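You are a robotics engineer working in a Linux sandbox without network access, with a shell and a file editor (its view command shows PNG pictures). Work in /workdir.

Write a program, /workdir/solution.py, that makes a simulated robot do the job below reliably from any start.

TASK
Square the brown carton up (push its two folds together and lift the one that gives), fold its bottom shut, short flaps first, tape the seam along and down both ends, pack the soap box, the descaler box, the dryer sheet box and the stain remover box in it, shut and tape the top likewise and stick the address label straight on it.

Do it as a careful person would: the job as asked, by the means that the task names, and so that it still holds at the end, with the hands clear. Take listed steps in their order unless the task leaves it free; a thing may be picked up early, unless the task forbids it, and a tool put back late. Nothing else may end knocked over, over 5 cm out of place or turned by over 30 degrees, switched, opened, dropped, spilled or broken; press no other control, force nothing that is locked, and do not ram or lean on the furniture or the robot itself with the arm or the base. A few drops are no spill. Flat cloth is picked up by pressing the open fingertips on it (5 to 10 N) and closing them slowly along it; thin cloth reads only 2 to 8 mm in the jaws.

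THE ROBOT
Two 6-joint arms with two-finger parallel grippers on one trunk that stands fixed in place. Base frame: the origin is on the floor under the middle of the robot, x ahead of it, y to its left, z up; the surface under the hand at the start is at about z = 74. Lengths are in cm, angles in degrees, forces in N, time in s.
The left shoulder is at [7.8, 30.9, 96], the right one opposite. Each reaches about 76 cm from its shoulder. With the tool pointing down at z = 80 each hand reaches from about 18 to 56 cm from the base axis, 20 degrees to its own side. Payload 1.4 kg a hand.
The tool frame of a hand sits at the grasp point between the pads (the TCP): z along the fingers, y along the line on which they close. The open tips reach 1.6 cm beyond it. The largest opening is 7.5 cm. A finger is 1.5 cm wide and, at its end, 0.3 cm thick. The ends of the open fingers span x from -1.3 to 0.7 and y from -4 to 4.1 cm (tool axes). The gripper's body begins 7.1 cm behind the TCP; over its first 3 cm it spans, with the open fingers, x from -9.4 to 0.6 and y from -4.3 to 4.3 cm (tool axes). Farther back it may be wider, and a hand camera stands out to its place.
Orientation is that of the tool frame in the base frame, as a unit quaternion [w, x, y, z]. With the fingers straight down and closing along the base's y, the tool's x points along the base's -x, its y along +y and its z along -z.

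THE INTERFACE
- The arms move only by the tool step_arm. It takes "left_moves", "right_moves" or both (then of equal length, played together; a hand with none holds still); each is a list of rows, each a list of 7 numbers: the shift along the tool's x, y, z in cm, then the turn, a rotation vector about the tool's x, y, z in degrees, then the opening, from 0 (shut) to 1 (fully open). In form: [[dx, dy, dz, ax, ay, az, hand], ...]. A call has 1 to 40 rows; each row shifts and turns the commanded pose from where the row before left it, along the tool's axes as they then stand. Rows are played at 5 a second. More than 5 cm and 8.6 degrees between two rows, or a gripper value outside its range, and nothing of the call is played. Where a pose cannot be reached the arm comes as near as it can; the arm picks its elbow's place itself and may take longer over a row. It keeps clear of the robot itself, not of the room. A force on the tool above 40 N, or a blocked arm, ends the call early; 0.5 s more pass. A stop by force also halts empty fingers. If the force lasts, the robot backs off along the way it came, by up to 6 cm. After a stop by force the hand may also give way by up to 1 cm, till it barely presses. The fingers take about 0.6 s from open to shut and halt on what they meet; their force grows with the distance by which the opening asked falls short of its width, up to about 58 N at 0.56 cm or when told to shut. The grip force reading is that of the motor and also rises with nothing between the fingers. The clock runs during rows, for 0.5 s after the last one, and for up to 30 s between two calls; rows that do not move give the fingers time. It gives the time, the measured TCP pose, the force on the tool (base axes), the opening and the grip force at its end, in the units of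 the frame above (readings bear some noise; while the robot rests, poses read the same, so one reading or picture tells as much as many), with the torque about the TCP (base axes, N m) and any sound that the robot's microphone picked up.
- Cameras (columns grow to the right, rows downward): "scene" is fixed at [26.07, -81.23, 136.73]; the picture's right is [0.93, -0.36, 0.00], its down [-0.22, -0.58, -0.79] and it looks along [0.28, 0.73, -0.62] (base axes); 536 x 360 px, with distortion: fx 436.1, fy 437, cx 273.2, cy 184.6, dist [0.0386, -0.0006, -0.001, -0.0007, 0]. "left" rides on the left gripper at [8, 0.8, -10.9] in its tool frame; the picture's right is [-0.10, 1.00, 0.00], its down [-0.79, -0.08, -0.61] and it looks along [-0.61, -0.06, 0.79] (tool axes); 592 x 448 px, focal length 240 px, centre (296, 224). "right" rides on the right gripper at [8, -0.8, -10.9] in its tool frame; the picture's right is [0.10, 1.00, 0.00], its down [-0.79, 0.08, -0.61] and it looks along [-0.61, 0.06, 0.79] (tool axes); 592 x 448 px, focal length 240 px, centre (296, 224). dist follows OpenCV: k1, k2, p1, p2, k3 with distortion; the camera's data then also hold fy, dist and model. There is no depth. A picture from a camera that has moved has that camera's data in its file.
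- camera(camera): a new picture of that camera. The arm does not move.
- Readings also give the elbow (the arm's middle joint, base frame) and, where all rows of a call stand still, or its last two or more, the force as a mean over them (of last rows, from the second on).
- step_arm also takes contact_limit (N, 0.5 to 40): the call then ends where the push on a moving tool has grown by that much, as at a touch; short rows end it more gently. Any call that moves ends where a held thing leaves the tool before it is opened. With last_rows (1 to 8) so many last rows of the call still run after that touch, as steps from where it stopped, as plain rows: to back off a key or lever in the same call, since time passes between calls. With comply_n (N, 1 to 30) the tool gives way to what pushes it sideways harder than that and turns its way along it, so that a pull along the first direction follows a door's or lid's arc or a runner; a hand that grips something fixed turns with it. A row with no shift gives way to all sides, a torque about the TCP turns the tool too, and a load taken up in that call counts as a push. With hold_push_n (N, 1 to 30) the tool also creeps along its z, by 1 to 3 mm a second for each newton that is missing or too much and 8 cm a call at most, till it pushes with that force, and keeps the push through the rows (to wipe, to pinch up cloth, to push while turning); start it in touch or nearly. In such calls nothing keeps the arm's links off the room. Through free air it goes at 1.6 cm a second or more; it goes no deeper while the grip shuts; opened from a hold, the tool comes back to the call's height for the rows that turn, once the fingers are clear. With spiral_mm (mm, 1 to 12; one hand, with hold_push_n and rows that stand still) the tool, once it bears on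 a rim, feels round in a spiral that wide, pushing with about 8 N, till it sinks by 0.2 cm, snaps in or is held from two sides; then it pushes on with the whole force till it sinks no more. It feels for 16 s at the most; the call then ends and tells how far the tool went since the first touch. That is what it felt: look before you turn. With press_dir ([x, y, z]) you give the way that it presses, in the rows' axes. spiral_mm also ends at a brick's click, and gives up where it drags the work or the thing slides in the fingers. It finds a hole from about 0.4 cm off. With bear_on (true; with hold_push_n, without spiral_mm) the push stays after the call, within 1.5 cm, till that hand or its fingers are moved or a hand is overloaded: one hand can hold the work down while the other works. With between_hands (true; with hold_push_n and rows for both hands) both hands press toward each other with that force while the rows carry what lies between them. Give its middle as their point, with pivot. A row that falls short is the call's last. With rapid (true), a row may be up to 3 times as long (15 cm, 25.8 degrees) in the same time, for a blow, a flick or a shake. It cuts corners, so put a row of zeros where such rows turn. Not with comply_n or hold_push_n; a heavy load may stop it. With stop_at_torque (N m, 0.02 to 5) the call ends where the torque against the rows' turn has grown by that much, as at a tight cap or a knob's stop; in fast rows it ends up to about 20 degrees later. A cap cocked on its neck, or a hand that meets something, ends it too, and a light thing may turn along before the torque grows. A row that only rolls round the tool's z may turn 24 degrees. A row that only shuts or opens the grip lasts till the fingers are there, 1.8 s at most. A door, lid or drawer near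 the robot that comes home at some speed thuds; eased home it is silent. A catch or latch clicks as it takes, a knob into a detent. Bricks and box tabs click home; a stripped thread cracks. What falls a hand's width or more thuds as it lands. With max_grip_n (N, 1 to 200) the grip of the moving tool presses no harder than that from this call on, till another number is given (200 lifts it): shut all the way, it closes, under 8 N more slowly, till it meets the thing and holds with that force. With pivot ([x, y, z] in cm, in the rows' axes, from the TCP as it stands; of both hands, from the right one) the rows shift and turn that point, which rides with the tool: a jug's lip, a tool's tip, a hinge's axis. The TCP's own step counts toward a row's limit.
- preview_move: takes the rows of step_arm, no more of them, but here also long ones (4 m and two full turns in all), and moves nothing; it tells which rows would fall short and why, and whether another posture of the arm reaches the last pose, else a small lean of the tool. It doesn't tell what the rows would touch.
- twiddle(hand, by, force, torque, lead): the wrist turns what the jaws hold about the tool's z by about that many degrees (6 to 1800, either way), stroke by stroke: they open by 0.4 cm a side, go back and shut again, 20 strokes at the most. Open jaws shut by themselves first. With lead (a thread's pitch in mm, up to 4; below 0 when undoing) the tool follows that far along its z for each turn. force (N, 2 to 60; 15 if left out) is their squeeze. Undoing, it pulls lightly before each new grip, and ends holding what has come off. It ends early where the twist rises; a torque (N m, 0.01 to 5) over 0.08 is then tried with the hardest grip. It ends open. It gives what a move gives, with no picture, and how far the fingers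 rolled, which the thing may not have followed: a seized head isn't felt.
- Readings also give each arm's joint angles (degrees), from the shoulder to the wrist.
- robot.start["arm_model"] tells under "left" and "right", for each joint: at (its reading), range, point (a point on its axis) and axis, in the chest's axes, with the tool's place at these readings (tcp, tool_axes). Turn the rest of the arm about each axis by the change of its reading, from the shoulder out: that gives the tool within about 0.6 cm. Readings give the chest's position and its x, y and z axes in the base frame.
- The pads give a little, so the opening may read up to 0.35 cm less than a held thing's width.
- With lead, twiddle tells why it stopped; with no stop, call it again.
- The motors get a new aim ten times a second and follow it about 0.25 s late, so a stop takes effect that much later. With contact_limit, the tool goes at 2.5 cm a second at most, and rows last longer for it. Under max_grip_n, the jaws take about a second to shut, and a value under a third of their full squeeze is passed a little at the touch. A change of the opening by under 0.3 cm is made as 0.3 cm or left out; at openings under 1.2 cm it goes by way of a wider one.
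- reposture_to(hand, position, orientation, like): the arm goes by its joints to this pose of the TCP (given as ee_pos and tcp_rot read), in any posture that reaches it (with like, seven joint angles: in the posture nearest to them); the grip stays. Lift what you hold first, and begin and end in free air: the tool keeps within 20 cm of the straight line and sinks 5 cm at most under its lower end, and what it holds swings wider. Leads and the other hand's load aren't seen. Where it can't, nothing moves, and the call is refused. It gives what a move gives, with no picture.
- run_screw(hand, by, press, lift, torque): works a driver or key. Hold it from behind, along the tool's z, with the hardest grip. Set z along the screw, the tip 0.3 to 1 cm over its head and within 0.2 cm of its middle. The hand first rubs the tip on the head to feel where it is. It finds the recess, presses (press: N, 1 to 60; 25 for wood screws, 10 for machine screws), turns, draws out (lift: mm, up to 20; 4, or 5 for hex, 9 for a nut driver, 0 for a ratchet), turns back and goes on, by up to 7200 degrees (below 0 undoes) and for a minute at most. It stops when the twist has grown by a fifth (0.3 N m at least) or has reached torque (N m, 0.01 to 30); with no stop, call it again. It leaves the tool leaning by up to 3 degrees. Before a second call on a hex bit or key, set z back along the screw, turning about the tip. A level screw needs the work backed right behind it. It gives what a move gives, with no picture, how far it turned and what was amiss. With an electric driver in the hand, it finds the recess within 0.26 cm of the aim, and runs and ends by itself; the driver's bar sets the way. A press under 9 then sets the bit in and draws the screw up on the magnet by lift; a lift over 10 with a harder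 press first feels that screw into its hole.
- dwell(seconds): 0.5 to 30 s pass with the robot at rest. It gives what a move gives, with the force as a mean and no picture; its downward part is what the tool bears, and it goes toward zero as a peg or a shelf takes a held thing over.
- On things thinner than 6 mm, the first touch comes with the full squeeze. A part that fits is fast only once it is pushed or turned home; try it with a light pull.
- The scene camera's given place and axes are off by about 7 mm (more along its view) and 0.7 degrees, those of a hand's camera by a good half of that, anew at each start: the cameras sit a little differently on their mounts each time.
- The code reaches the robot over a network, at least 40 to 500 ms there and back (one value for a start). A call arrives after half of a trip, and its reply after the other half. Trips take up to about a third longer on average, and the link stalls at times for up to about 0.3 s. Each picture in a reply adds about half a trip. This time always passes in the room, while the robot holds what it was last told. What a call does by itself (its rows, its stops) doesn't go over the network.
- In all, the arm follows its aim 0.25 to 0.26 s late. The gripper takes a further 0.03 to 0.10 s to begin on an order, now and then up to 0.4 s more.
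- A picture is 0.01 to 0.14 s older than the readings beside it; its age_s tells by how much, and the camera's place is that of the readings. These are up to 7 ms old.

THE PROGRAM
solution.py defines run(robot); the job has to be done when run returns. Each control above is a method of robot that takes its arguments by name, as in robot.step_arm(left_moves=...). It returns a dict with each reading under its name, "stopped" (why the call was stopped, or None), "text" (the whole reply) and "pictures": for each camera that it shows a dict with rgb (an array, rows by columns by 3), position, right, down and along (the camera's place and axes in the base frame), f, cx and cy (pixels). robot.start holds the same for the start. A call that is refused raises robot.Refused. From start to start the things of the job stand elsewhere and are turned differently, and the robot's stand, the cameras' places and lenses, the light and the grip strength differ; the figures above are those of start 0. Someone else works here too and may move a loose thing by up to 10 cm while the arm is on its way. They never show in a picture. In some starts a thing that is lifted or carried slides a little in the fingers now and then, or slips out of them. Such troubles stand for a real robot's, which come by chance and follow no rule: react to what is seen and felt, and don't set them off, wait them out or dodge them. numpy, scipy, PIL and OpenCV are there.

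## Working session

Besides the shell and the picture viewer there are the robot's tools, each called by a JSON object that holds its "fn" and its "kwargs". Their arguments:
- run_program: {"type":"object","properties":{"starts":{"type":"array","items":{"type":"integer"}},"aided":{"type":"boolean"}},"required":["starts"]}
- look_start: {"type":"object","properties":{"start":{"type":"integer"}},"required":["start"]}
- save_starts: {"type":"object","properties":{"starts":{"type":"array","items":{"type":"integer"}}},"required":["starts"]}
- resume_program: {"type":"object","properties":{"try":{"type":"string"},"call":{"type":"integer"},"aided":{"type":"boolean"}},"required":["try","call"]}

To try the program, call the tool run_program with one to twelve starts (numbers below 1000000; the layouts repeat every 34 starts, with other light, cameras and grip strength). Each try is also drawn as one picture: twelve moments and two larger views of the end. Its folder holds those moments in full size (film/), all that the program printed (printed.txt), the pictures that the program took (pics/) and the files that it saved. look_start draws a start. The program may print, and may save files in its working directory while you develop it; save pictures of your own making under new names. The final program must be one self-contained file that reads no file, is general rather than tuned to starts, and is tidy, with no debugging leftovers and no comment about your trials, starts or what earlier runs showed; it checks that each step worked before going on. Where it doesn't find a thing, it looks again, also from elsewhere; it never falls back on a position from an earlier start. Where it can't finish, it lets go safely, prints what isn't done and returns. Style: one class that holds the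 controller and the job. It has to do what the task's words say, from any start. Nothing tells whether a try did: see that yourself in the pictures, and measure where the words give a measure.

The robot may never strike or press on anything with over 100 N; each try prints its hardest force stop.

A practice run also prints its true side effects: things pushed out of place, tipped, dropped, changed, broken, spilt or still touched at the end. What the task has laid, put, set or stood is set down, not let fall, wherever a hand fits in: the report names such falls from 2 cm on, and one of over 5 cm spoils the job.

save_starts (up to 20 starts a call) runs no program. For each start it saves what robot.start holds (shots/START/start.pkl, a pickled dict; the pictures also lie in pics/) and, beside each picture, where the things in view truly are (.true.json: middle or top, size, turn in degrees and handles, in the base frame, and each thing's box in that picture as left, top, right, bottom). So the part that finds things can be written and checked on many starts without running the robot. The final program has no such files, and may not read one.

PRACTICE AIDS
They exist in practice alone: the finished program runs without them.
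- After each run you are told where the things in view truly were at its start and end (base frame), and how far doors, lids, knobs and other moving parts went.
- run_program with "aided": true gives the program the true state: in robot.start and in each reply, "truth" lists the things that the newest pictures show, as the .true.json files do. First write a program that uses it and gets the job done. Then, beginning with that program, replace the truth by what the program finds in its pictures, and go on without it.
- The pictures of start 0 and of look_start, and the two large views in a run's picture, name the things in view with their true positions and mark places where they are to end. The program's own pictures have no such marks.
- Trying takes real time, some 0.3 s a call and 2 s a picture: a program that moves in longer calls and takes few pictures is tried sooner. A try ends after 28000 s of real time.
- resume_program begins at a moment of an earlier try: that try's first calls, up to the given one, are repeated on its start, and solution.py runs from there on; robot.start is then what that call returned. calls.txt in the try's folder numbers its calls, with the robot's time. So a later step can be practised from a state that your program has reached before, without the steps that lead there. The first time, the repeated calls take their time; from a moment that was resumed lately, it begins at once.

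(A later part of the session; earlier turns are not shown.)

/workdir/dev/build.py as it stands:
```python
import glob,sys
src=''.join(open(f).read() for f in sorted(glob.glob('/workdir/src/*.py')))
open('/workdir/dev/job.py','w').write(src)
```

```bash
cd /workdir; cat src/b_vision.py; cat dev/harness.py
```

```text
# Colours as (hue, its spread, least saturation) of the logarithms of red and of blue over green.
COLOURS = {'carton': (-55, 19, 0.25), 'tape': (-58, 16, 0.75), 'gun': (-8, 17, 0.5), 'table': (145, 30, 0.12),
           'soap box': (-84, 11, 0.35), 'descaler box': (143, 25, 0.42),
           'dryer sheet box': (30, 20, 0.22), 'stain remover box': (-152, 25, 0.25)}
COMPANIONS = {'label': 'feeder', 'gun': 'tape'}  # the colour that goes with a thing's own
DISC = cv2.getStructuringElement(cv2.MORPH_ELLIPSE, (5, 5))
TABLE_TINT = vec(-0.16, 0.11)
CORNERS = vec(*[(x, y, z) for x in (-1, 1) for y in (-1, 1) for z in (-1, 1)])
RING = np.column_stack([cos(np.arange(0, 360, 24)), sin(np.arange(0, 360, 24)), np.zeros(15)])
FINGER = vec((0.6, 0, 1.6), (-1, 0, 1.6), (-1, 0.3, 1.6), (0.6, 0, -7.1), (0.6, 3, -5.8), (0.6, 3, -7.1), (-9, 0, -6.3))
PALM = vec(-4.4, 0, -10) + CORNERS * vec(5, 4.6, 3.3)


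def ramp(value, middle, width):
    return np.clip((value - middle) / width + 0.5, 0, 1)


def project(view, points, nudge=None):
    """Pixels of points; the nudge is how far the camera is turned about its pivot and shifted."""
    nudge = view.nudge if nudge is None else nudge
    local = ((points - view.pivot - nudge[3:]) @ spin(nudge[:3]) + view.pivot - view.position) @ view.axes
    xy = local[..., :2] / np.maximum(local[..., 2:], 0.5)
    return xy * (1 + view.bulge * np.minimum((xy**2).sum(-1, keepdims=True), 1)) * view.focal + view.middle


def sample(image, pixels):
    """The image's values at these pixels, zero outside of it."""
    flat = np.clip(pixels, -9, 2000).reshape(-1, 1, 2).astype(np.float32)
    parts = [cv2.remap(image, flat[i:i + 30000], None, cv2.INTER_LINEAR) for i in range(0, len(flat), 30000)]
    return np.concatenate(parts or [np.zeros(0)]).reshape(pixels.shape[:-1])


def cover(view, solids):
    """Mask of what these convex solids hide."""
    mask = np.zeros(view.light.shape, np.float32)
    for solid in solids:
        hull = cv2.convexHull(project(view, solid).astype(np.float32))
        cv2.fillConvexPoly(mask, np.round(hull * 8).astype(np.int32), 1, shift=3)
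    return mask


def share(view, colour):
    """How much each pixel has of this colour."""
    if colour == 'label':
        return ramp(view.light - view.level, 0.1, 0.3) * (1 - ramp(view.saturation, 0.15, 0.06))
    if colour == 'feeder':
        return 1 - ramp(view.light - view.level, -0.6, 0.3)
    hue, spread, least = COLOURS[colour]
    return ramp(view.saturation, least, 0.35 * least) * (1 - ramp(np.abs(wrap(view.hue - hue)), spread, 8))


def evidence(view, colour):
    """Picture that is 1 on things of this colour, -1 on others and 0 where it cannot be told."""
    if colour not in view.evidence:
        own, coloured = share(view, colour), ramp(view.saturation, 0.27, 0.1)
        other = np.maximum(coloured, share(view, 'table'))
        if colour not in BOXES:
            other = np.maximum(other, ramp(view.light, 4.4, 0.2))
        if colour == 'table':
            own = own * (1 - share(view, 'descaler box')) * (1 - share(view, 'feeder'))
        telling = (own - other * (1 - own)) * ramp(view.light, 2.6, 0.3) if colour in COLOURS else 2 * own - 1
        if colour in BOXES:  # they have white bands and lettering
            telling = (telling + 0.7 * (1 - other) * (1 - own) * ramp(view.light - view.level, -1, 0.3)).astype(np.float32)
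            telling = cv2.morphologyEx(cv2.morphologyEx(telling, cv2.MORPH_CLOSE, DISC), cv2.MORPH_OPEN, DISC)
        view.evidence[colour] = (telling * view.open).astype(np.float32)
    return view.evidence[colour]


def outline(view, solids, spacing=5):
    """Points on the silhouette of convex solids, as weights of their corners, and its outward normals."""
    corners = np.vstack(solids)
    pixels, ahead = project(view, corners), (corners - view.position) @ view.axes[:, 2] > 2
    weights, normals, first = [np.zeros((0, len(corners)))], [np.zeros((0, 2))], 0
    for solid in solids:
        hull = first + cv2.convexHull(pixels[first:first + len(solid)].astype(np.float32), returnPoints=False)[:, 0]
        first += len(solid)
        for a, b in zip(hull, np.roll(hull, -1)):
            edge = pixels[b] - pixels[a]
            if ahead[a] and ahead[b] and norm(edge) > 2:
                count = int(np.clip(norm(edge) / spacing, 1, 30))
                t = (np.arange(count) + 0.5) / count
                weights.append(np.zeros((count, len(corners))))
                weights[-1][:, a], weights[-1][:, b] = 1 - t, t
                normals.append(np.tile(vec(edge[1], -edge[0]) / norm(edge), (count, 1)))
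    weights, normals = np.vstack(weights), np.vstack(normals)
    outside = sample(cover(view, solids), project(view, weights @ corners) + 2.5 * normals) < 0.5
    return weights[outside], normals[outside]


def match_edges(view, colour, solids, reach):
    """For points of the silhouette that are in sight: weights, normals, where the edge was found and how plain it is."""
    weights, normals = outline(view, solids)
    pixels, steps = project(view, weights @ np.vstack(solids)), np.arange(-reach - 3, reach + 3.1, 0.5)
    profiles = sample(evidence(view, colour), pixels[:, None] + normals[:, None] * steps[:, None])
    windows, taper = np.lib.stride_tricks.sliding_window_view(profiles, 13, axis=1), vec(1, 2, 3, 3, 3, 2) / 14
    inside, outside = windows[..., :6] @ taper, -windows[..., :6:-1] @ taper
    plain = np.minimum(inside, outside)
    best = (inside + outside + plain - 0.2 * np.abs(steps[6:-6]) / reach).argmax(1)
    seen = np.abs(profiles[:, 2 * reach - 1:2 * reach + 14]).mean(1) > 0.45
    plain = plain[np.arange(len(best)), best]
    keep = seen | (plain > 0.3)
    return weights[keep], normals[keep], (pixels + normals * steps[6 + best, None])[keep], plain[keep]


def search(view, colour, solids, shifts):
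    """How well the solids, moved by each of the shifts, explain the picture."""
    weights, normals = outline(view, solids, 8)
    if len(weights) < 6:
        return np.zeros(len(shifts))
    points, picture = weights @ np.vstack(solids), cv2.blur(evidence(view, colour), (3, 3))
    pixels = project(view, points + shifts[:, None])
    margin = np.clip(0.9 * view.focal[0] / norm(points.mean(0) - view.position), 2.5, 7) * normals
    inside, outside = sample(picture, pixels - margin), sample(picture, pixels + margin)
    return (inside - 0.7 * outside * np.maximum(inside, 0.3)).mean(1) / 1.7


def locate(views, errors, colour, shape, guesses, leeway, radius):
    """Fit a shape to its outline in several pictures, each of whose cameras may be a little off.

    shape(values) gives convex solids; the first two values are its place, which is sought within the
    radius round each guess. The result has the values, the cameras' nudges and the share of the outline found.
    """
    links, play = np.vstack([view.links for view in views]), np.concatenate([view.play for view in views])
    nudges, spread = links @ errors.mean, links @ errors.spread @ links.T + np.diag(play**2)
    steps = np.linspace(-radius, radius, 2 * min(radius, 8) + 1)
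    shifts = vec(*[(x, y, 0) for x in steps for y in steps])
    near, best = [], None
    for view, nudge, variance in zip(views, nudges.reshape(-1, 6), np.diag(spread).reshape(-1, 6)):
        view.nudge = nudge
        sway = np.radians(np.sqrt(variance[:3].max())) * norm(vec(*guesses[0][:2], TABLE) - view.pivot)
        near.append(norm(shifts[:, None] - shifts) < min(1 + 3 * sway, 7))
    for guess in guesses:
        scores = vec(*[search(view, colour, shape(guess), shifts) for view in views]) - 0.004 * norm(shifts)
        total = sum(np.where(close, np.maximum(score, 0), 0).max(1) + 0.2 * score for score, close in zip(scores, near))
        if best is None or total.max() > best[0]:
            best = (total.max(), guess, total.argmax(), scores)
    _, start, index, scores = best
    own = [np.where(close[index], score, -9).argmax() if score[close[index]].max() > 0.15 else index for score, close in zip(scores, near)]
    count, fitted = len(start), [SimpleNamespace(**vars(view)) for view in views]
    state = prior = np.r_[start[:2] + shifts[index, :2], start[2:], nudges]
    firmness = block_diag(np.diag(1 / vec(*leeway)**2), np.linalg.inv(spread))
    for turn, reach in enumerate((7, 7, 5, 3, 3, 2)):
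        solids = shape(state[:count])
        matches = [match_edges(view, colour, [solid + (shifts[i] - shifts[index]) * (turn == 0) for solid in solids], reach)
                   for view, i in zip(fitted, own)]

        def misfit(values, corners=np.vstack(solids)):
            return np.concatenate([((project(view, weights @ corners, nudge) - found) * normals).sum(1) for view, nudge,
                                   (weights, normals, found, _) in zip(views, values[count:].reshape(-1, 6), matches)])

        trust = np.concatenate([ramp(plain, 0.35, 0.3) / (1 + len(plain) / 25) for *_, plain in matches])
        misses, probes = misfit(state), state + 0.01 * np.eye(len(state))
        slopes = (np.column_stack([misfit(probe, np.vstack(shape(probe[:count]))) for probe in probes[:count]]
                                  + [misfit(probe) for probe in probes[count:]]) - misses[:, None]) / 0.01
        step = 0 * state
        for scale in ((30, 8, 3) if turn == 0 else (reach, reach / 2, reach / 2)):
            weighted = slopes.T * trust / (1 + ((misses + slopes @ step) / scale)**2)
            normal = weighted @ slopes + firmness
            step = np.linalg.solve(normal, firmness @ (prior - state) - weighted @ misses)
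        state = state + step
        for view, nudge in zip(fitted, state[count:].reshape(-1, 6)):
            view.nudge = nudge
    plain, covariance = np.concatenate([plain for *_, plain in matches]), np.linalg.inv(normal)
    return SimpleNamespace(values=state[:count], doubt=np.sqrt(np.diag(covariance))[:count], views=fitted,
                           lesson=(links, play, state[count:], covariance[count:, count:]),
                           found=((plain > 0.25) & (np.abs(misses + slopes @ step) < 1.8)).sum() / (len(plain) + 5))


def block(centre, axes, half):
    return centre + (CORNERS * half) @ axes.T


def lying(size, height=TABLE):
    """Shape of a block on the table, from its place and heading."""
    return lambda values: [block(vec(*values[:2], height + size[2] / 2), rot(Z, values[2]), size / 2)]


def label_shape(values):
    return lying(LABEL, TABLE + LABEL_HEIGHT)(values)


def gun_shape(values):
    """The tape gun's red parts, its handle and the hub of its roll, from the roll's place and the heading."""
    roll, axes = vec(*values[:2], TABLE + GUN_HEIGHT), rot(Z, values[2])
    return [block(roll + axes @ (HANDLE[0] - ROLL), axes, HANDLE[1]), roll + HUB[0] * Z + HUB[1] * RING]
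"""Development harness: logging, checkpoints, truth in place of vision, mock robot."""
import sys,os,pickle,glob,time,traceback,inspect
sys.path.insert(0,'/workdir/dev')
import job
from job import *
from scipy.optimize import least_squares
np.set_printoptions(precision=1,suppress=True,linewidth=220)
SKIP=('robot','reading','T','random')
import builtins
LOG=[None]
def print(*a):
    if LOG[0]: builtins.print(*a,file=LOG[0],flush=True)
    else: builtins.print(*a)
def carton_truth(T,lastn=None):
    M={'':(0,-7.6,0),'back wall':(0,7.6,0),'left wall':(10.65,0,0),'right wall':(-10.65,0,0)}
    for e,k in(('bottom',-1),('top',1)):
        M.update({f'front {e} flap':(0,-7.5,5.05*k),f'back {e} flap':(0,7.5,5.05*k),f'left {e} flap':(10.6,0,4.7*k),f'right {e} flap':(-10.6,0,4.7*k)})
    ns=[t['n'] for n,t in T.items() if n.startswith('brown carton') and 'inside' not in n]
    ok=[k for k in ns if ns.count(k)>=4]
    if not ok: return None
    nn=max(ok); a,b=[],[]
    for k,m in M.items():
        t=T.get(('brown carton '+k).strip())
        if t and t['n']>=nn: a.append(m); b.append(t['pivot'] if 'flap' in k else t['centre'])
    a,b=np.array(a),np.array(b); sh0=0
    for k,f in(('left wall',1),('right wall',1),('back wall',-1)):
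        t=T.get('brown carton '+k)
        if t and t['n']>=nn: sh0=np.radians(t['now']-90)*f
    def model(sh): q=a.copy(); q[:,0]+=a[:,1]*np.sin(sh); q[:,1]*=np.cos(sh); return q
    q=model(sh0); R0=Rotation.align_vectors(b-b.mean(0),q-q.mean(0))[0]
    res=lambda x:np.r_[(x[3:6]+Rotation.from_rotvec(x[:3]).apply(model(x[6]))-b).ravel(),(x[6]-sh0)*(30 if sh0 else .05)]
    x=least_squares(res,np.r_[R0.as_rotvec(),b.mean(0),sh0]).x; R=Rotation.from_rotvec(x[:3]).as_matrix()
    fl={''.join(w[0] if w!='bottom' else 'B' for w in n.split()[2:-1]):t['now'] for n,t in sorted(T.items()) if t['n']>=nn and n.endswith('flap')}
    return x[3:6],R,-np.degrees(x[6]),fl,nn
def flat_truth(T):
    """centre and heading of u (to the left) of the flat carton"""
    M={'':(0,7.5),'back wall':(0,-7.5),'left wall':(0,10.5),'right wall':(0,-10.5)}
    for e,k in(('bottom',-1),('top',1)):
        M.update({f'front {e} flap':(8.9*k,7.5),f'back {e} flap':(8.9*k,-7.5),f'left {e} flap':(8.5*k,10.5),f'right {e} flap':(8.5*k,-10.5)})
    a,b=[],[]
    for k,m in M.items():
        t=T.get(('brown carton '+k).strip())
        if t: a.append(complex(*m)); b.append(complex(*t['centre'][:2]))
    a,b=np.array(a),np.array(b); r=((b-b.mean())*np.conj(a-a.mean())).sum(); r/=abs(r); c=b.mean()-r*a.mean()
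    return vec(c.real,c.imag,TABLE+0.5),np.degrees(np.angle(r))+90
def thing_truth(T,name):
    if name=='carton': c,y=flat_truth(T); return vec(*c[:2],y)
    t=T.get({'gun':'red tape gun','label':'address label'}.get(name,name))
    if t is None: return np.full(3,np.nan)
    return vec(*(t['handles'][0]+rot(Z,t['yaw'])@ROLL if name=='gun' else t['centre'])[:2],t['yaw']+90*(name=='label'))
def belief(p,name):
    if name=='carton': return vec(*p.centre[:2],heading(p.axes[:,0]))
    if name=='gun': return p.gun.copy()
    if name=='label': c,y=p.label; return vec(*c[:2],y)
    c,R,_=p.obstacles[name]; return vec(*c[:2],heading(R[:,0]))
def thing_error(p,T,name):
    e=belief(p,name)-thing_truth(T,name); e[2]=wrap(e[2],180); return e
def survey_report(p,T):
    return ' '.join(f'{n[:4]}{thing_error(p,T,n)}' for n in('carton','gun','label',*BOXES))+f" edge {p.table_edge:.0f} back {p.obstacles['back'][0][0]-20:.0f} left {p.obstacles['left'][0][1]-20:.0f}"
class Proxy:
    def __init__(s,robot,n=0):
        s.r=robot; s.n=n; s.start=robot.start; s.T={}; s.Refused=robot.Refused; s.note(robot.start); s.mock=type(robot).__name__=='Mock'; s.t0=time.time()
    def note(s,r):
        for t in r.get('truth',[]): s.T[t['name']]=dict(t,n=s.n)
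    def carton(s):
        c=carton_truth(s.T)
        if c is None or c[4]!=s.n: return ''
        p,R,sk,fl,_=c
        return f' C{p} y{heading(R[:,0]):.0f} uz{np.degrees(np.arcsin(R[2,0])):.0f} w{heading((np.cross(R[:,0],Z)@R[:,2],R[2,2])):.0f} sk{sk:.0f} '+' '.join(f'{k}{v:.0f}' for k,v in fl.items() if abs(v)>2.5 and not 88.5<v<91.5)
    def where(s):
        return '/'.join(f'{f.function}:{f.lineno}' for f in inspect.stack(0)[2:] if f.filename.endswith('job.py') and f.function not in('play','move','run','<lambda>','work'))[:60]
    def camera(s,camera):
        r=s.r.camera(camera=camera); s.n+=1; s.note(r)
        if not s.mock:
            with open('shots.pkl','ab') as o: pickle.dump(dict(n=s.n,camera=camera,where=s.where(),T=s.T,state=s.p.state(),reading={k:v for k,v in s.p.reading.items() if k not in('pictures','truth')},pic=r['pictures'][camera]),o)
        return r
    def step_arm(s,**kw):
        p=s.p; warn=''; aim=dict(p.command)
        for h in OTHER:
            P,R,g=aim[h]
            for row in kw.get(h+'_moves',[]): P,R,g=P+R@row[:3],R@spin(row[3:6]),row[6]
            aim[h]=(P,R,g)
        old_aim=p.command; p.command=aim
        try: return s.step2(kw)
        finally: p.command=old_aim
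    def step2(s,kw):
        p=s.p; warn=''
        for h in OTHER:
            if h+'_moves' in kw:
                m=inverse(h,*p.command[h][:2])
                if m[1]<3: warn+=f' !!{h} margin {m[1]:.0f} {m[0]}'
                if s.mock:
                    c=p.clearance(h,m[0],p.command[h][2],ignore=list(p.obstacles)+['table'])
                    if c<0:
                        a,ra=p.balls(h,m[0],p.command[h][2]); b,rb=p.balls(OTHER[h],p.joints(OTHER[h]),p.command[OTHER[h]][2])
                        D=norm(a[:,None]-b[None])-ra[:,None]-rb; i,j=np.unravel_index(D.argmin(),D.shape)
                        warn+=f' !!{h} arms {D.min():.1f} ball {i}/{len(a)} {a[i]} vs {j}/{len(b)} trunk {min((box_distance(a,t)-ra).min() for t in TRUNK):.1f}'
        r=s.r.step_arm(**kw); s.n+=1; s.note(r); old=p.reading; p.reading=r
        o=f'#{s.n} {s.where()}'
        for h in OTHER:
            if h+'_moves' in kw: o+=f' {h[0].upper()}{p.tip(h)} e{norm(p.read_pose(h)[0]-p.command[h][0]):.1f} F{norm(p.force(h)):.0f} g{p.gap(h):.2f}'
        extra={k:v for k,v in r.items() if not k.startswith(('left_','right_','chest')) and k not in('t','text','truth','pictures','arm_model','stops so far') and 'joints allow' not in k and v}
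        for l in r['text'].split('\n'):
            if 'leant' in l: warn+=' !!'+l
        if 'label' in o and not s.mock:
            t=s.T['address label']; warn+=f" LAB{'?' if t['n']<s.n else ''}{vec(*t['centre'])} y{t['yaw']:.0f} t{t['tilt']} z{t['foot_top_z']} {t['size']}"
        if not s.mock:
            print(o+s.carton()+warn,str(extra)[:200] if extra else '')
            with open('log.pkl','ab') as f: pickle.dump((s.n,dict(p.command),p.errors.mean,{k:v for k,v in r.items() if k!='pictures'}),f)
        elif warn:
            key=s.where().split(':')[0]
            if key!=getattr(s,'lastkey',''): print(o+warn)
            s.lastkey=key
        return r
PUSH=job.pushing
class Mock:
    mock=True
    class Refused(Exception): pass
    def __init__(s,n):
        from viz import truth
        s.start=pickle.load(open(f'/workdir/shots/{n%34}/start.pkl','rb')); s.start['truth']=list(truth(n).values()); s.rows=0; s.layout=n%34; s.pushes=[]
        def spy(hand,p,axes,*a,**k):
            P,R=PUSH(hand,p,axes,*a,**k); pt=k.get('point',a[2] if len(a)>2 else TIP); s.pushes=s.pushes[-40:]+[(hand,P-R@pt,R,p-axes@pt,axes)]; return P,R
        job.pushing=spy
    def step_arm(s,**k):
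        r={a:b for a,b in s.start.items() if a not in('truth','pictures')}; r['stopped']=None; r['text']=''
        for h in OTHER:
            p,R,g=s.p.command[h]
            for hh,P1,R1,P0,R0 in s.pushes[::-1]:
                if hh==h and np.abs(R1-R).max()<1e-6 and norm(P1-p)<4: p,R=P0+p-P1,R0; break
            q=Rotation.from_matrix(R).as_quat(); r[h+'_ee_pos']=list(p); r[h+'_tcp_rot']=[q[3],*q[:3]]
            for row in k.get(h+'_moves',[]):
                assert norm(row[:3])<=5 and norm(row[3:6])<=8.6,row
        s.rows+=max(len(k.get(h+'_moves',[])) for h in OTHER)
        return r
    def camera(s,camera): return {'pictures':s.start['pictures']}
class Dev(Packer):
    """truth in place of vision"""
    def __init__(s,robot,load=None):
        px=Proxy(robot); px.p=s
        if px.mock: robot.p=s
        else:
            LOG[0]=open('log.txt','w')
            if not load: pickle.dump({k:v for k,v in robot.start.items()},open('start.pkl','wb'))
        Packer.__init__(s,px)
        if load:
            d=pickle.load(open(load,'rb')); px.n=d.pop('n'); T=d.pop('T'); px.T={**T,**{k:dict(v,n=px.n) for k,v in px.T.items()}} if not px.mock else T
            r=d.pop('reading'); s.__dict__.update(d)
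            if px.mock or 'left_ee_pos' not in s.reading: s.reading=r
    def state(s): return {k:v for k,v in s.__dict__.items() if k not in SKIP}
    def save(s,name):
        if s.robot.mock: return
        pickle.dump(dict(s.state(),n=s.robot.n,T=s.robot.T,reading={k:v for k,v in s.reading.items() if k!='pictures'}),open(f'{name}.pkl','wb')); print('CKPT',name,'call',s.robot.n)
    def shoot(s,*cams):
        for c in cams: s.robot.camera(camera=c)
    def true_carton(s):
        p,R,sk,fl,n=carton_truth(s.robot.T)
        if n<s.robot.n-3: print('   stale truth',n)
        for flip in (np.diag([1,1,1]),np.diag([1,-1,-1]),np.diag([-1,-1,1]),np.diag([-1,1,-1])):
            if np.trace(s.axes.T@R@flip)>2: break
        R=R@flip
        return p,heading(R[:,0]),sk*(-flip[0,0]*flip[1,1])
    def trust(s,fit,least):
        s.q=fit.found if fit else 0; return Packer.trust(s,fit,least)
    def fit_carton(s,*a,**k):
        f=Packer.fit_carton(s,*a,**k); s.q=f.found; s.flaps_seen=f.values[4:]
        if f.found<0.6: print('   low carton fit q%.2f'%f.found,f.values)
        return f
    def report_carton(s,before):
        p,yaw,sk=s.true_carton(); print('   saw carton: moved',s.centre-before,'err',s.centre-p,'yaw %.1f skew %.1f'%(wrap(heading(s.axes[:,0])-yaw),s.skew-sk),'flaps',s.flaps_seen,'q%.2f'%s.q)
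    def see_carton(s,hands=(LEFT,RIGHT),skews=(0,),flaps=None):
        if s.robot.mock:
            for h in hands: s.go_and_look(h)
            return
        b=s.centre; v=Packer.see_carton(s,hands,skews,flaps); s.report_carton(b); return v
    def see_how_it_lies(s):
        if s.robot.mock: return s.see_carton()
        b=s.centre; Packer.see_how_it_lies(s); s.report_carton(b)
    def tape_found(s,*a): return [1,1,1] if s.robot.mock else Packer.tape_found(s,*a)
    def see_seam(s):
        if s.robot.mock: s.set_carton(upper=SHUT); return True
        b=s.centre; r=Packer.see_seam(s); s.report_carton(b); return r
    def glance(s,*c):
        if s.robot.mock: return True
        b=s.centre; r=Packer.glance(s,*c)
        if s.skew>70: print('   saw folds',r,thing_error(s,s.robot.T,'carton'),'q%.2f'%s.q,'offsets',s.errors.mean[:12])
        else: s.report_carton(b)
        return r
    def checked(s,name,f,*a):
        if s.robot.mock: return
        b=belief(s,name); f(s,*a); print('   saw',name,'moved',belief(s,name)-b,'err',thing_error(s,s.robot.T,name),'q%.2f'%s.q)
    def see_label(s): s.checked('label',Packer.see_label)
    def see_gun(s): s.checked('gun',Packer.see_gun)
    def see_box(s,hand,name): s.checked(name,Packer.see_box,hand,name)
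    def look(s,*c):
        return [] if s.robot.mock else Packer.look(s,*c)
    def feel_table(s,h):
        if not s.robot.mock: Packer.feel_table(s,h)
    def survey(s):
        T=s.robot.T
        if not s.robot.mock:
            Packer.survey(s); print('  ',survey_report(s,s.robot.T)); print('   spot',vec(*s.spot),'gun',s.gun,'flat',s.centre,'%.0f'%heading(s.axes[:,0]),'offsets',s.errors.mean[:12]); return
        s.look_round(); c,yaw=flat_truth(T); s.set_carton(c,rot(Z,yaw)@rot(X,-90),FLAT_SKEW,OPEN,OPEN)
        w=pickle.load(open('/workdir/dev/world.pkl','rb'))[s.robot.r.layout]; s.table_edge=5*round(w['edge']/5); g=w['gun']
        if s.robot.r.layout in (23,33): s.table_edge=20
        hy=T['pump housing']['centre'][1] if 'pump housing' in T else {2:56,3:56,16:56,23:36,24:56,25:41,29:46,30:41}[s.robot.r.layout]
        if g[1]>0 or g[2]>35: g=vec(s.table_edge+16,hy-101,10)
        s.set_gun(*(vec(g[0],g[1],0)+rot(Z,g[2])@ROLL)[:2],g[2])
        s.obstacles['back']=(vec(s.table_edge+64,0,TABLE),np.eye(3),vec(20,100,27)); s.obstacles['left']=(vec(s.table_edge+30,min(50,hy-6)+20,TABLE),np.eye(3),vec(30,20,7))
        s.gun_home=s.gun; s.choose_spot(); print('   edge',s.table_edge,'spot',vec(*s.spot),'gun',s.gun,'flat',s.centre,'%.0f'%heading(s.axes[:,0]))
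        for n in BOXES: s.set_box(n,T[n]['centre'],T[n]['yaw'])
        s.set_label(*thing_truth(T,'label'))
    def gap(s,h):
        if not s.robot.mock: return Packer.gap(s,h)
        f=inspect.stack(0)[1].function
        return 2.2 if 'gun' in f else BOXES[inspect.stack(0)[1].frame.f_locals['name']][1] if 'box' in f else 0.3
    def choose(s,hand,options,poses,*a,**k):
        o=Packer.choose(s,hand,options,poses,*a,**k)
        if inspect.stack(0)[2].function not in('grasp_cost','<listcomp>','pack') and (s.verbose or s.chosen_cost>4): print('   chose',inspect.stack(0)[1].function,inspect.stack(0)[2].function,hand,'cost %.1f'%s.chosen_cost,'base',[round(c,2) for c,x in options if x is o])
        return o
    verbose=False
    def far_flap_angle(s): return Packer.far_flap_angle(s)
    def trace(s,t):
        if not s.robot.mock or 'TROUBLE' in t: print('      ',t)
    def move_box(s,hand,name,places):
        a=s.obstacles[name][0]; r=Packer.move_box(s,hand,name,places); (s.robot.mock and s.chosen_cost<2) or print('   moved',name[:4],hand[0],a[:2],'->',s.obstacles[name][0][:2],len(places),'c%.1f'%s.chosen_cost); return r
def stages(p,names):
    for n in names:
        p.save(n if not os.path.exists(n+'.pkl') else n+'2')
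        if not p.robot.mock: print('==',n)
        try: getattr(p,n)()
        except RuntimeError as e:
            print('FAILED',n,e); p.robot.mock or builtins.print('FAILED',n,e); return False
    p.save('end'); return True
ALL=['survey','clear_space','square_up','bring_to_work_spot','stand_up','fold_flaps','turn_for_taping','fold_near_flap','shut_far_flap','tape','turn_over','pack','fold_flaps','turn_for_taping','fold_near_flap','shut_far_flap','tape','take_label','stick_label','return_gun']
```

```bash
cd /workdir; ls runs | tail -8; ls runs/075_start0 | head -40; ls runs/075_start0/pics | tail -30 | tr '\n' ' '; cat dev/shots.py dev/mont.py dev/out.sh dev/ed.py; dev/out.sh 075_start0 191 260
```

```text
074_start7
074_start8
075_start0
075_start1
075_start22
075_start3
075_start5
075_start8
bring_to_work_spot.pkl
calls.txt
clear_space.pkl
film
film.png
fold_flaps.pkl
fold_near_flap.pkl
log.pkl
log.txt
pics
printed.txt
shots.pkl
shut_far_flap.pkl
solution.py
square_up.pkl
stand_up.pkl
start.pkl
survey.pkl
tape.pkl
turn_for_taping.pkl
349_right.json 349_right.png 351_right.json 351_right.png 352_scene.json 352_scene.png 367_left.json 367_left.png 368_scene.json 368_scene.png 411_scene.json 411_scene.png 412_left.json 412_left.png 413_right.json 413_right.png 415_right.json 415_right.png 416_scene.json 416_scene.png 430_left.json 430_left.png 431_scene.json 431_scene.png 473_scene.json 473_scene.png 474_left.json 474_left.png 475_right.json 475_right.png """load the camera calls of a run as (n, where, Packer with that state, view)"""
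import sys; sys.path.insert(0,'/workdir/dev')
from harness import *
def shots(run,lo=0,hi=9999,where=''):
    f=open(f'/workdir/runs/{run}/shots.pkl','rb')
    while True:
        try: d=pickle.load(f)
        except EOFError: return
        if lo<=d['n']<=hi and where in d['where']:
            p=Packer.__new__(Packer); p.__dict__.update(d['state']); p.reading=d['reading']; p.trace=lambda t:0
            yield d,p,p.view(d['camera'],d['pic'])
import cv2,numpy as np,sys,glob
def mont(ims,cols,fn,scale=1):
    ims=[cv2.resize(i,None,fx=scale,fy=scale,interpolation=cv2.INTER_CUBIC if scale>1 else cv2.INTER_AREA) for i in ims]
    h=max(i.shape[0] for i in ims);w=max(i.shape[1] for i in ims)
    rows=(len(ims)+cols-1)//cols
    M=np.zeros((rows*h,cols*w,3),np.uint8)
    for k,i in enumerate(ims):
        M[k//cols*h:k//cols*h+i.shape[0],k%cols*w:k%cols*w+i.shape[1]]=i
    cv2.imwrite(fn,M)
if __name__=='__main__':
    # mont.py cols scale files...
    ims=[]
    for f in sys.argv[3:]:
        im=cv2.imread(f)
        if f.endswith(('left.png','right.png')): im=cv2.rotate(im,cv2.ROTATE_180)
        cv2.putText(im,f.split('/')[-1][:-4],(4,16),0,0.55,(0,255,255),1,cv2.LINE_AA)
        ims.append(im)
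    mont(ims,int(sys.argv[1]),'/workdir/tmp/m.png',float(sys.argv[2]))
#!/bin/bash
# dev/out.sh RUN_startK from to : compact log between two call numbers
cd /workdir/runs; python3 - "$@" <<'P'
import sys,re
a=int(sys.argv[2]) if len(sys.argv)>2 else 0; b=int(sys.argv[3]) if len(sys.argv)>3 else 9999; n=0
L=open(sys.argv[1]+'/log.txt').read().split('\n')
if a<0: a=max(int(l.split()[0][1:]) for l in L if l.startswith('#'))+a
for l in L:
    if l.startswith('#'):
        n=int(l.split()[0][1:]); w=l.split(' '); fs=[f for f in w[1].split('/') if not f.startswith(('grip','go:'))]
        w[1]='/'.join(['T' if fs[0].startswith('travel') else fs[0]]+([fs[1].split(':')[0]] if len(fs)>1 and fs[0].startswith(('travel','carry','fold:','roll')) else [])); l=' '.join(w)
        if re.search('T/(look_round|go_and_look)',l) and '!!' not in l and '{' not in l: continue
        l=re.sub(r' uz-?[01]\b','',l); l=re.sub(r' w-?(0|1|89|90|91)\b','',l); l=re.sub(r'\[ +','[',l); l=re.sub(r' +',' ',l)
    if a<=n<=b and not l.startswith('CKPT'): print(l[:260])
P
"""tiny edit helper: with Edit('e_job') as e: e.rep(a,b); e.between(a,b,new)"""
class Edit:
    def __init__(s,name): s.f=name if '/' in name else f'/workdir/src/{name}.py'; s.s=open(s.f).read()
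    def __enter__(s): return s
    def rep(s,a,b,n=1):
        assert s.s.count(a)==n or (n==0 and a in s.s),(s.s.count(a),a)
        s.s=s.s.replace(a,b)
    def between(s,a,b,new):
        assert s.s.count(a)==1,(s.s.count(a),a)
        i=s.s.index(a); j=s.s.index(b,i+1); s.s=s.s[:i]+new+s.s[j:]
    def __exit__(s,t,*a):
        if t is None:
            open(s.f,'w').write(s.s); exec(open('/workdir/dev/build.py').read(),{})
#191 shut_far_flap:1270 R[42.4 -28.4 98.2] e0.1 F2 g0.00 C[44.2 -19.7 86.6] y131 sk-1 
== tape
   chose gun_rest take_gun right cost 5.3 base [np.float64(5.24)]
#192 T/grasp_gun R[51.3 -56.1 83.3] e0.3 F3 g7.51 C[44.2 -19.8 86.6] y131 sk-1 
   saw gun moved [-0.4 -0.3 -0.1] err [-0.6  0.3  1.1] q0.72
#195 reach:470 R[53.5 -56.6 79.1] e0.2 F1 g7.51 C[44.1 -19.8 86.6] y131 sk-1 
#196 reach:470 R[56.3 -57. 75.1] e0.2 F2 g7.51 C[44.1 -19.8 86.6] y131 sk-1 
#197 grasp_gun:1305 R[56.5 -57. 75.1] e0.2 F1 g2.18 C[44.1 -19.8 86.6] y131 sk-1 
#198 slide_gun:1328 R[48. -62. 75.3] e0.5 F2 g2.18 C[44.1 -19.8 86.6] y131 sk-1 
#199 release_gun:1310 R[47.7 -61.8 75. ] e0.2 F2 g7.51 C[44.1 -19.8 86.6] y131 sk-1 
#200 release_gun:1311 R[42.8 -64.4 82.5] e0.8 F3 g7.51 C[44.1 -19.9 86.6] y131 sk-1 
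#201 T/grasp_gun R[46.2 -62.9 84.6] e0.4 F2 g7.51 C[44. -19.9 86.6] y131 sk-1 ft3 
   saw gun moved [0.4 0.4 0. ] err [-0.7  0.3  0.3] q0.85
#204 reach:470 R[48. -61.7 80. ] e0.4 F1 g7.51 C[44. -19.9 86.6] y131 sk-1 
#205 reach:470 R[49.4 -60.7 75.1] e0.2 F1 g7.51 C[44. -19.9 86.6] y131 sk-1 
#206 grasp_gun:1305 R[49.4 -60.8 75.1] e0.2 F2 g2.18 C[44. -19.9 86.6] y131 sk-1 
#207 take_gun:1363 R[49.5 -60.7 86.4] e3.4 F8 g2.18 C[44. -19.9 86.6] y131 sk-1 
#208 T/tape_seam R[55.7 -32.6 105.7] e3.6 F5 g2.18 C[44. -19.9 86.6] y131 sk-1 bt-3 
   saw carton: moved [0.1 0.3 0. ] err [-0.4  0.2 -0.2] yaw 0.3 skew 0.5 flaps [100.4  95.3] q0.91
#211 roll:1382/tape_seam R[53.8 -28.7 105.6] e3.7 F4 g2.18 C[43.9 -19.9 86.6] y131 sk-1 ft3 
#212 roll:1382/tape_seam R[53. -27.6 105.8] e4.0 F7 g2.18 C[43.9 -19.9 86.6] y131 sk-1 ft3 {'heard': 'rip'}
#213 roll:1382/tape_seam R[52.2 -26.6 106.8] e3.9 F6 g2.18 C[43.9 -19.9 86.6] y131 sk-1 ft3 {'heard': 'rip'}
#214 roll:1382/tape_seam R[51.3 -25.8 108.2] e3.8 F8 g2.18 C[43.9 -19.9 86.6] y131 sk-1 ft3 
#215 roll:1382/tape_seam R[50.8 -25.5 109.1] e3.5 F4 g2.18 C[43.9 -19.9 86.6] y131 sk-1 ft3 {'heard': 'rip'}
#216 roll:1382/tape_seam R[49.9 -24.4 111.6] e4.5 F5 g2.18 C[43.9 -19.9 86.6] y131 sk-1 ft3 
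#217 roll:1382/tape_seam R[48.5 -22.5 112. ] e4.2 F4 g2.18 C[43.9 -19.9 86.6] y131 sk-1 ft3 
#218 roll:1382/tape_seam R[48.2 -22.5 111. ] e0.3 F1 g2.18 C[43.9 -19.9 86.6] y131 sk-1 ft3 {'heard': 'rip'}
#219 roll:1382/tape_seam R[47.1 -21.1 110.8] e1.8 F3 g2.18 C[43.9 -20. 86.6] y131 sk-1 ft4 {'heard': 'rip'}
#220 roll:1382/tape_seam R[47. -20.8 110.8] e1.8 F2 g2.18 C[43.9 -20. 86.6] y131 sk-1 ft4 
#221 roll:1382/tape_seam R[45.3 -18.8 110.8] e1.9 F2 g2.18 C[43.9 -20. 86.6] y131 sk-1 ft4 {'heard': 'rip'}
#222 tape_seam:1425 L[33.8 -5.6 94.6] e0.1 F2 g0.00 C[44. -19.9 86.6] y131 sk-1 
#223 T/tape_seam L[42.9 -10.7 95. ] e0.3 F2 g0.00 C[44.1 -19.8 86.6] y131 sk-1 
#224 tape_seam:1428 L[43.1 -10.7 92. ] e7.9 F14 g0.00 C[44.1 -19.8 86.6] y131 sk-1 
#225 roll:1382/tape_seam R[40.3 -12.6 109.6] e1.8 F2 g2.18 C[44.1 -19.8 86.6] y131 sk-1 {'heard': 'rip'}
#226 roll:1382/tape_seam R[36.4 -8.3 108.5] e1.5 F2 g2.18 C[44.1 -19.8 86.6] y131 sk-1 {'heard': 'rip'}
#227 roll:1382/tape_seam R[33.4 -4.6 107.6] e1.1 F2 g2.18 C[44.1 -19.8 86.6] y131 sk-1 {'heard': 'rip'}
#228 roll:1382/tape_seam R[31.5 -2.4 107.6] e0.9 F2 g2.18 C[44.1 -19.8 86.6] y131 sk-1 {'heard': 'rip'}
#229 roll:1382/tape_seam R[29.2 0.3 107.5] e2.0 F4 g2.18 C[44.1 -19.8 86.6] y131 sk-1 
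#230 roll:1382/tape_seam R[29.2 0.1 107.3] e2.1 F4 g2.18 C[44.1 -19.8 86.6] y131 sk-1 
#231 roll:1382/tape_seam R[29.2 -0.6 105.3] e1.8 F4 g2.18 C[44.1 -19.8 86.6] y131 sk-1 
#232 roll:1382/tape_seam R[30. -1.3 105.1] e3.1 F7 g2.18 C[44.2 -19.8 86.6] y131 sk-1 {'heard': 'rip'}
#233 roll:1382/tape_seam R[30.1 -1.2 103.8] e3.1 F5 g2.18 C[44.2 -19.8 86.6] y131 sk-1 {'heard': 'rip'}
#234 roll:1382/tape_seam R[30.1 -1.1 102.6] e3.0 F6 g2.18 C[44.2 -19.8 86.6] y131 sk-1 {'heard': 'rip'}
#235 roll:1382/tape_seam R[30.1 -1.2 101.3] e3.0 F5 g2.18 C[44.2 -19.8 86.6] y131 sk-1 
#236 roll:1382/tape_seam R[29.9 -1.1 101.4] e2.0 F6 g2.18 C[44.2 -19.8 86.6] y131 sk-1 
#237 roll:1382/tape_seam R[28.6 0.6 101.5] e1.8 F5 g2.18 C[44.2 -19.8 86.6] y131 sk-1 
#238 roll:1382/tape_seam R[24.3 5.4 103.5] e1.6 F4 g2.18 C[44.2 -19.8 86.6] y131 sk-1 {'heard': 'snap'}
#239 roll:1382/tape_seam R[26.5 2.8 109.5] e2.1 F4 g2.18 C[44.2 -19.8 86.6] y131 sk-1 
#240 roll:1382/tape_seam R[33.4 -5. 113.4] e3.0 F5 g2.18 C[44.2 -19.8 86.6] y131 sk-1 
#241 tape_seam:1434 L[43.1 -4.2 96.9] e0.3 F4 g0.00 C[44.2 -19.8 86.6] y131 sk-1 
#242 T/put_gun_down R[44.9 -39.5 106.7] e0.9 F8 g2.18 C[44.2 -19.8 86.6] y131 sk-1 
#243 T/put_gun_down R[49.5 -61.1 87.5] e2.5 F7 g2.18 C[44.2 -19.8 86.6] y131 sk-1 
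#244 put_gun_down:1368 R[49.5 -61. 77.5] e2.5 F3 g2.18 C[44.2 -19.8 86.6] y131 sk-1 
#245 put_gun_down:1369 R[49.3 -61. 75.2] e0.3 F1 g2.18 C[44.2 -19.8 86.6] y131 sk-1 
#246 release_gun:1310 R[49.4 -60.9 75.1] e0.3 F2 g7.51 C[44.2 -19.8 86.6] y131 sk-1 
#247 release_gun:1311 R[46.3 -62.6 84. ] e0.6 F5 g7.51 C[44.2 -19.8 86.6] y131 sk-1 
   saw carton: moved [0.3 0.2 0. ] err [-0.4  0.2 -0.2] yaw -0.5 skew -0.7 flaps [89.7 90.7] q0.90
       tape [1. 1. 0.]
#253 T/grasp_gun R[46.4 -62.7 84.6] e0.4 F5 g7.51 C[44.2 -19.8 86.6] y131 sk-1 
   saw gun moved [-0.   0.3  0. ] err [-0.6  0.7  1.3] q0.85
#256 reach:470 R[47.9 -61.5 80.2] e0.6 F1 g7.51 C[44.2 -19.8 86.6] y131 sk-1 
#257 reach:470 R[47.8 -61.3 79.6] e0.5 F0 g7.51 C[44.2 -19.8 86.6] y131 sk-1 
#258 reach:470 R[49.5 -60.4 75. ] e0.5 F1 g7.51 C[44.2 -19.8 86.6] y131 sk-1 
#259 grasp_gun:1305 R[49.5 -60.5 74.9] e0.5 F3 g2.18 C[44.2 -19.8 86.6] y131 sk-1 
#260 take_gun:1363 R[49.5 -60.5 86.7] e3.1 F7 g2.18 C[44.2 -19.8 86.6] y131 sk-1 
```

```bash
cd /workdir; ls runs/075_start0/pics | tr '\n' ' ' | sed 's/[0-9]*_[a-z]*.json//g' | tr -s ' ' | cut -c1-1500; cd runs; python ../dev/mont.py 3 1 075_start0/pics/{248_scene,249_left,250_right,251_scene,252_left,252_right}.png 2>&1 | tail -1; ls 075_start0/pics/2[45]*
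```

```text
 000_left.png 000_right.png 000_scene.png 004_left.png 005_right.png 006_scene.png 009_left.png 010_right.png 011_scene.png 015_left.png 016_scene.png 029_left.png 030_scene.png 032_left.png 033_scene.png 047_left.png 048_scene.png 062_left.png 063_scene.png 078_left.png 079_right.png 080_scene.png 097_scene.png 098_left.png 099_right.png 113_scene.png 114_left.png 115_right.png 129_scene.png 130_left.png 131_right.png 141_scene.png 142_left.png 143_right.png 149_scene.png 150_left.png 171_left.png 172_right.png 173_scene.png 196_scene.png 197_right.png 222_right.png 223_scene.png 232_right.png 233_scene.png 239_left.png 240_scene.png 284_scene.png 285_left.png 286_right.png 288_right.png 289_scene.png 304_left.png 305_scene.png 347_scene.png 348_left.png 349_right.png 351_right.png 352_scene.png 367_left.png 368_scene.png 411_scene.png 412_left.png 413_right.png 415_right.png 416_scene.png 430_left.png 431_scene.png 473_scene.png 474_left.png 475_right.png 

075_start0/pics/240_scene.json
075_start0/pics/240_scene.png
```

```bash
cd /workdir/runs; python ../dev/mont.py 3 1 075_start0/pics/{284_scene,285_left,286_right,239_left,232_right,240_scene}.png
```

```text
(no output)
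```

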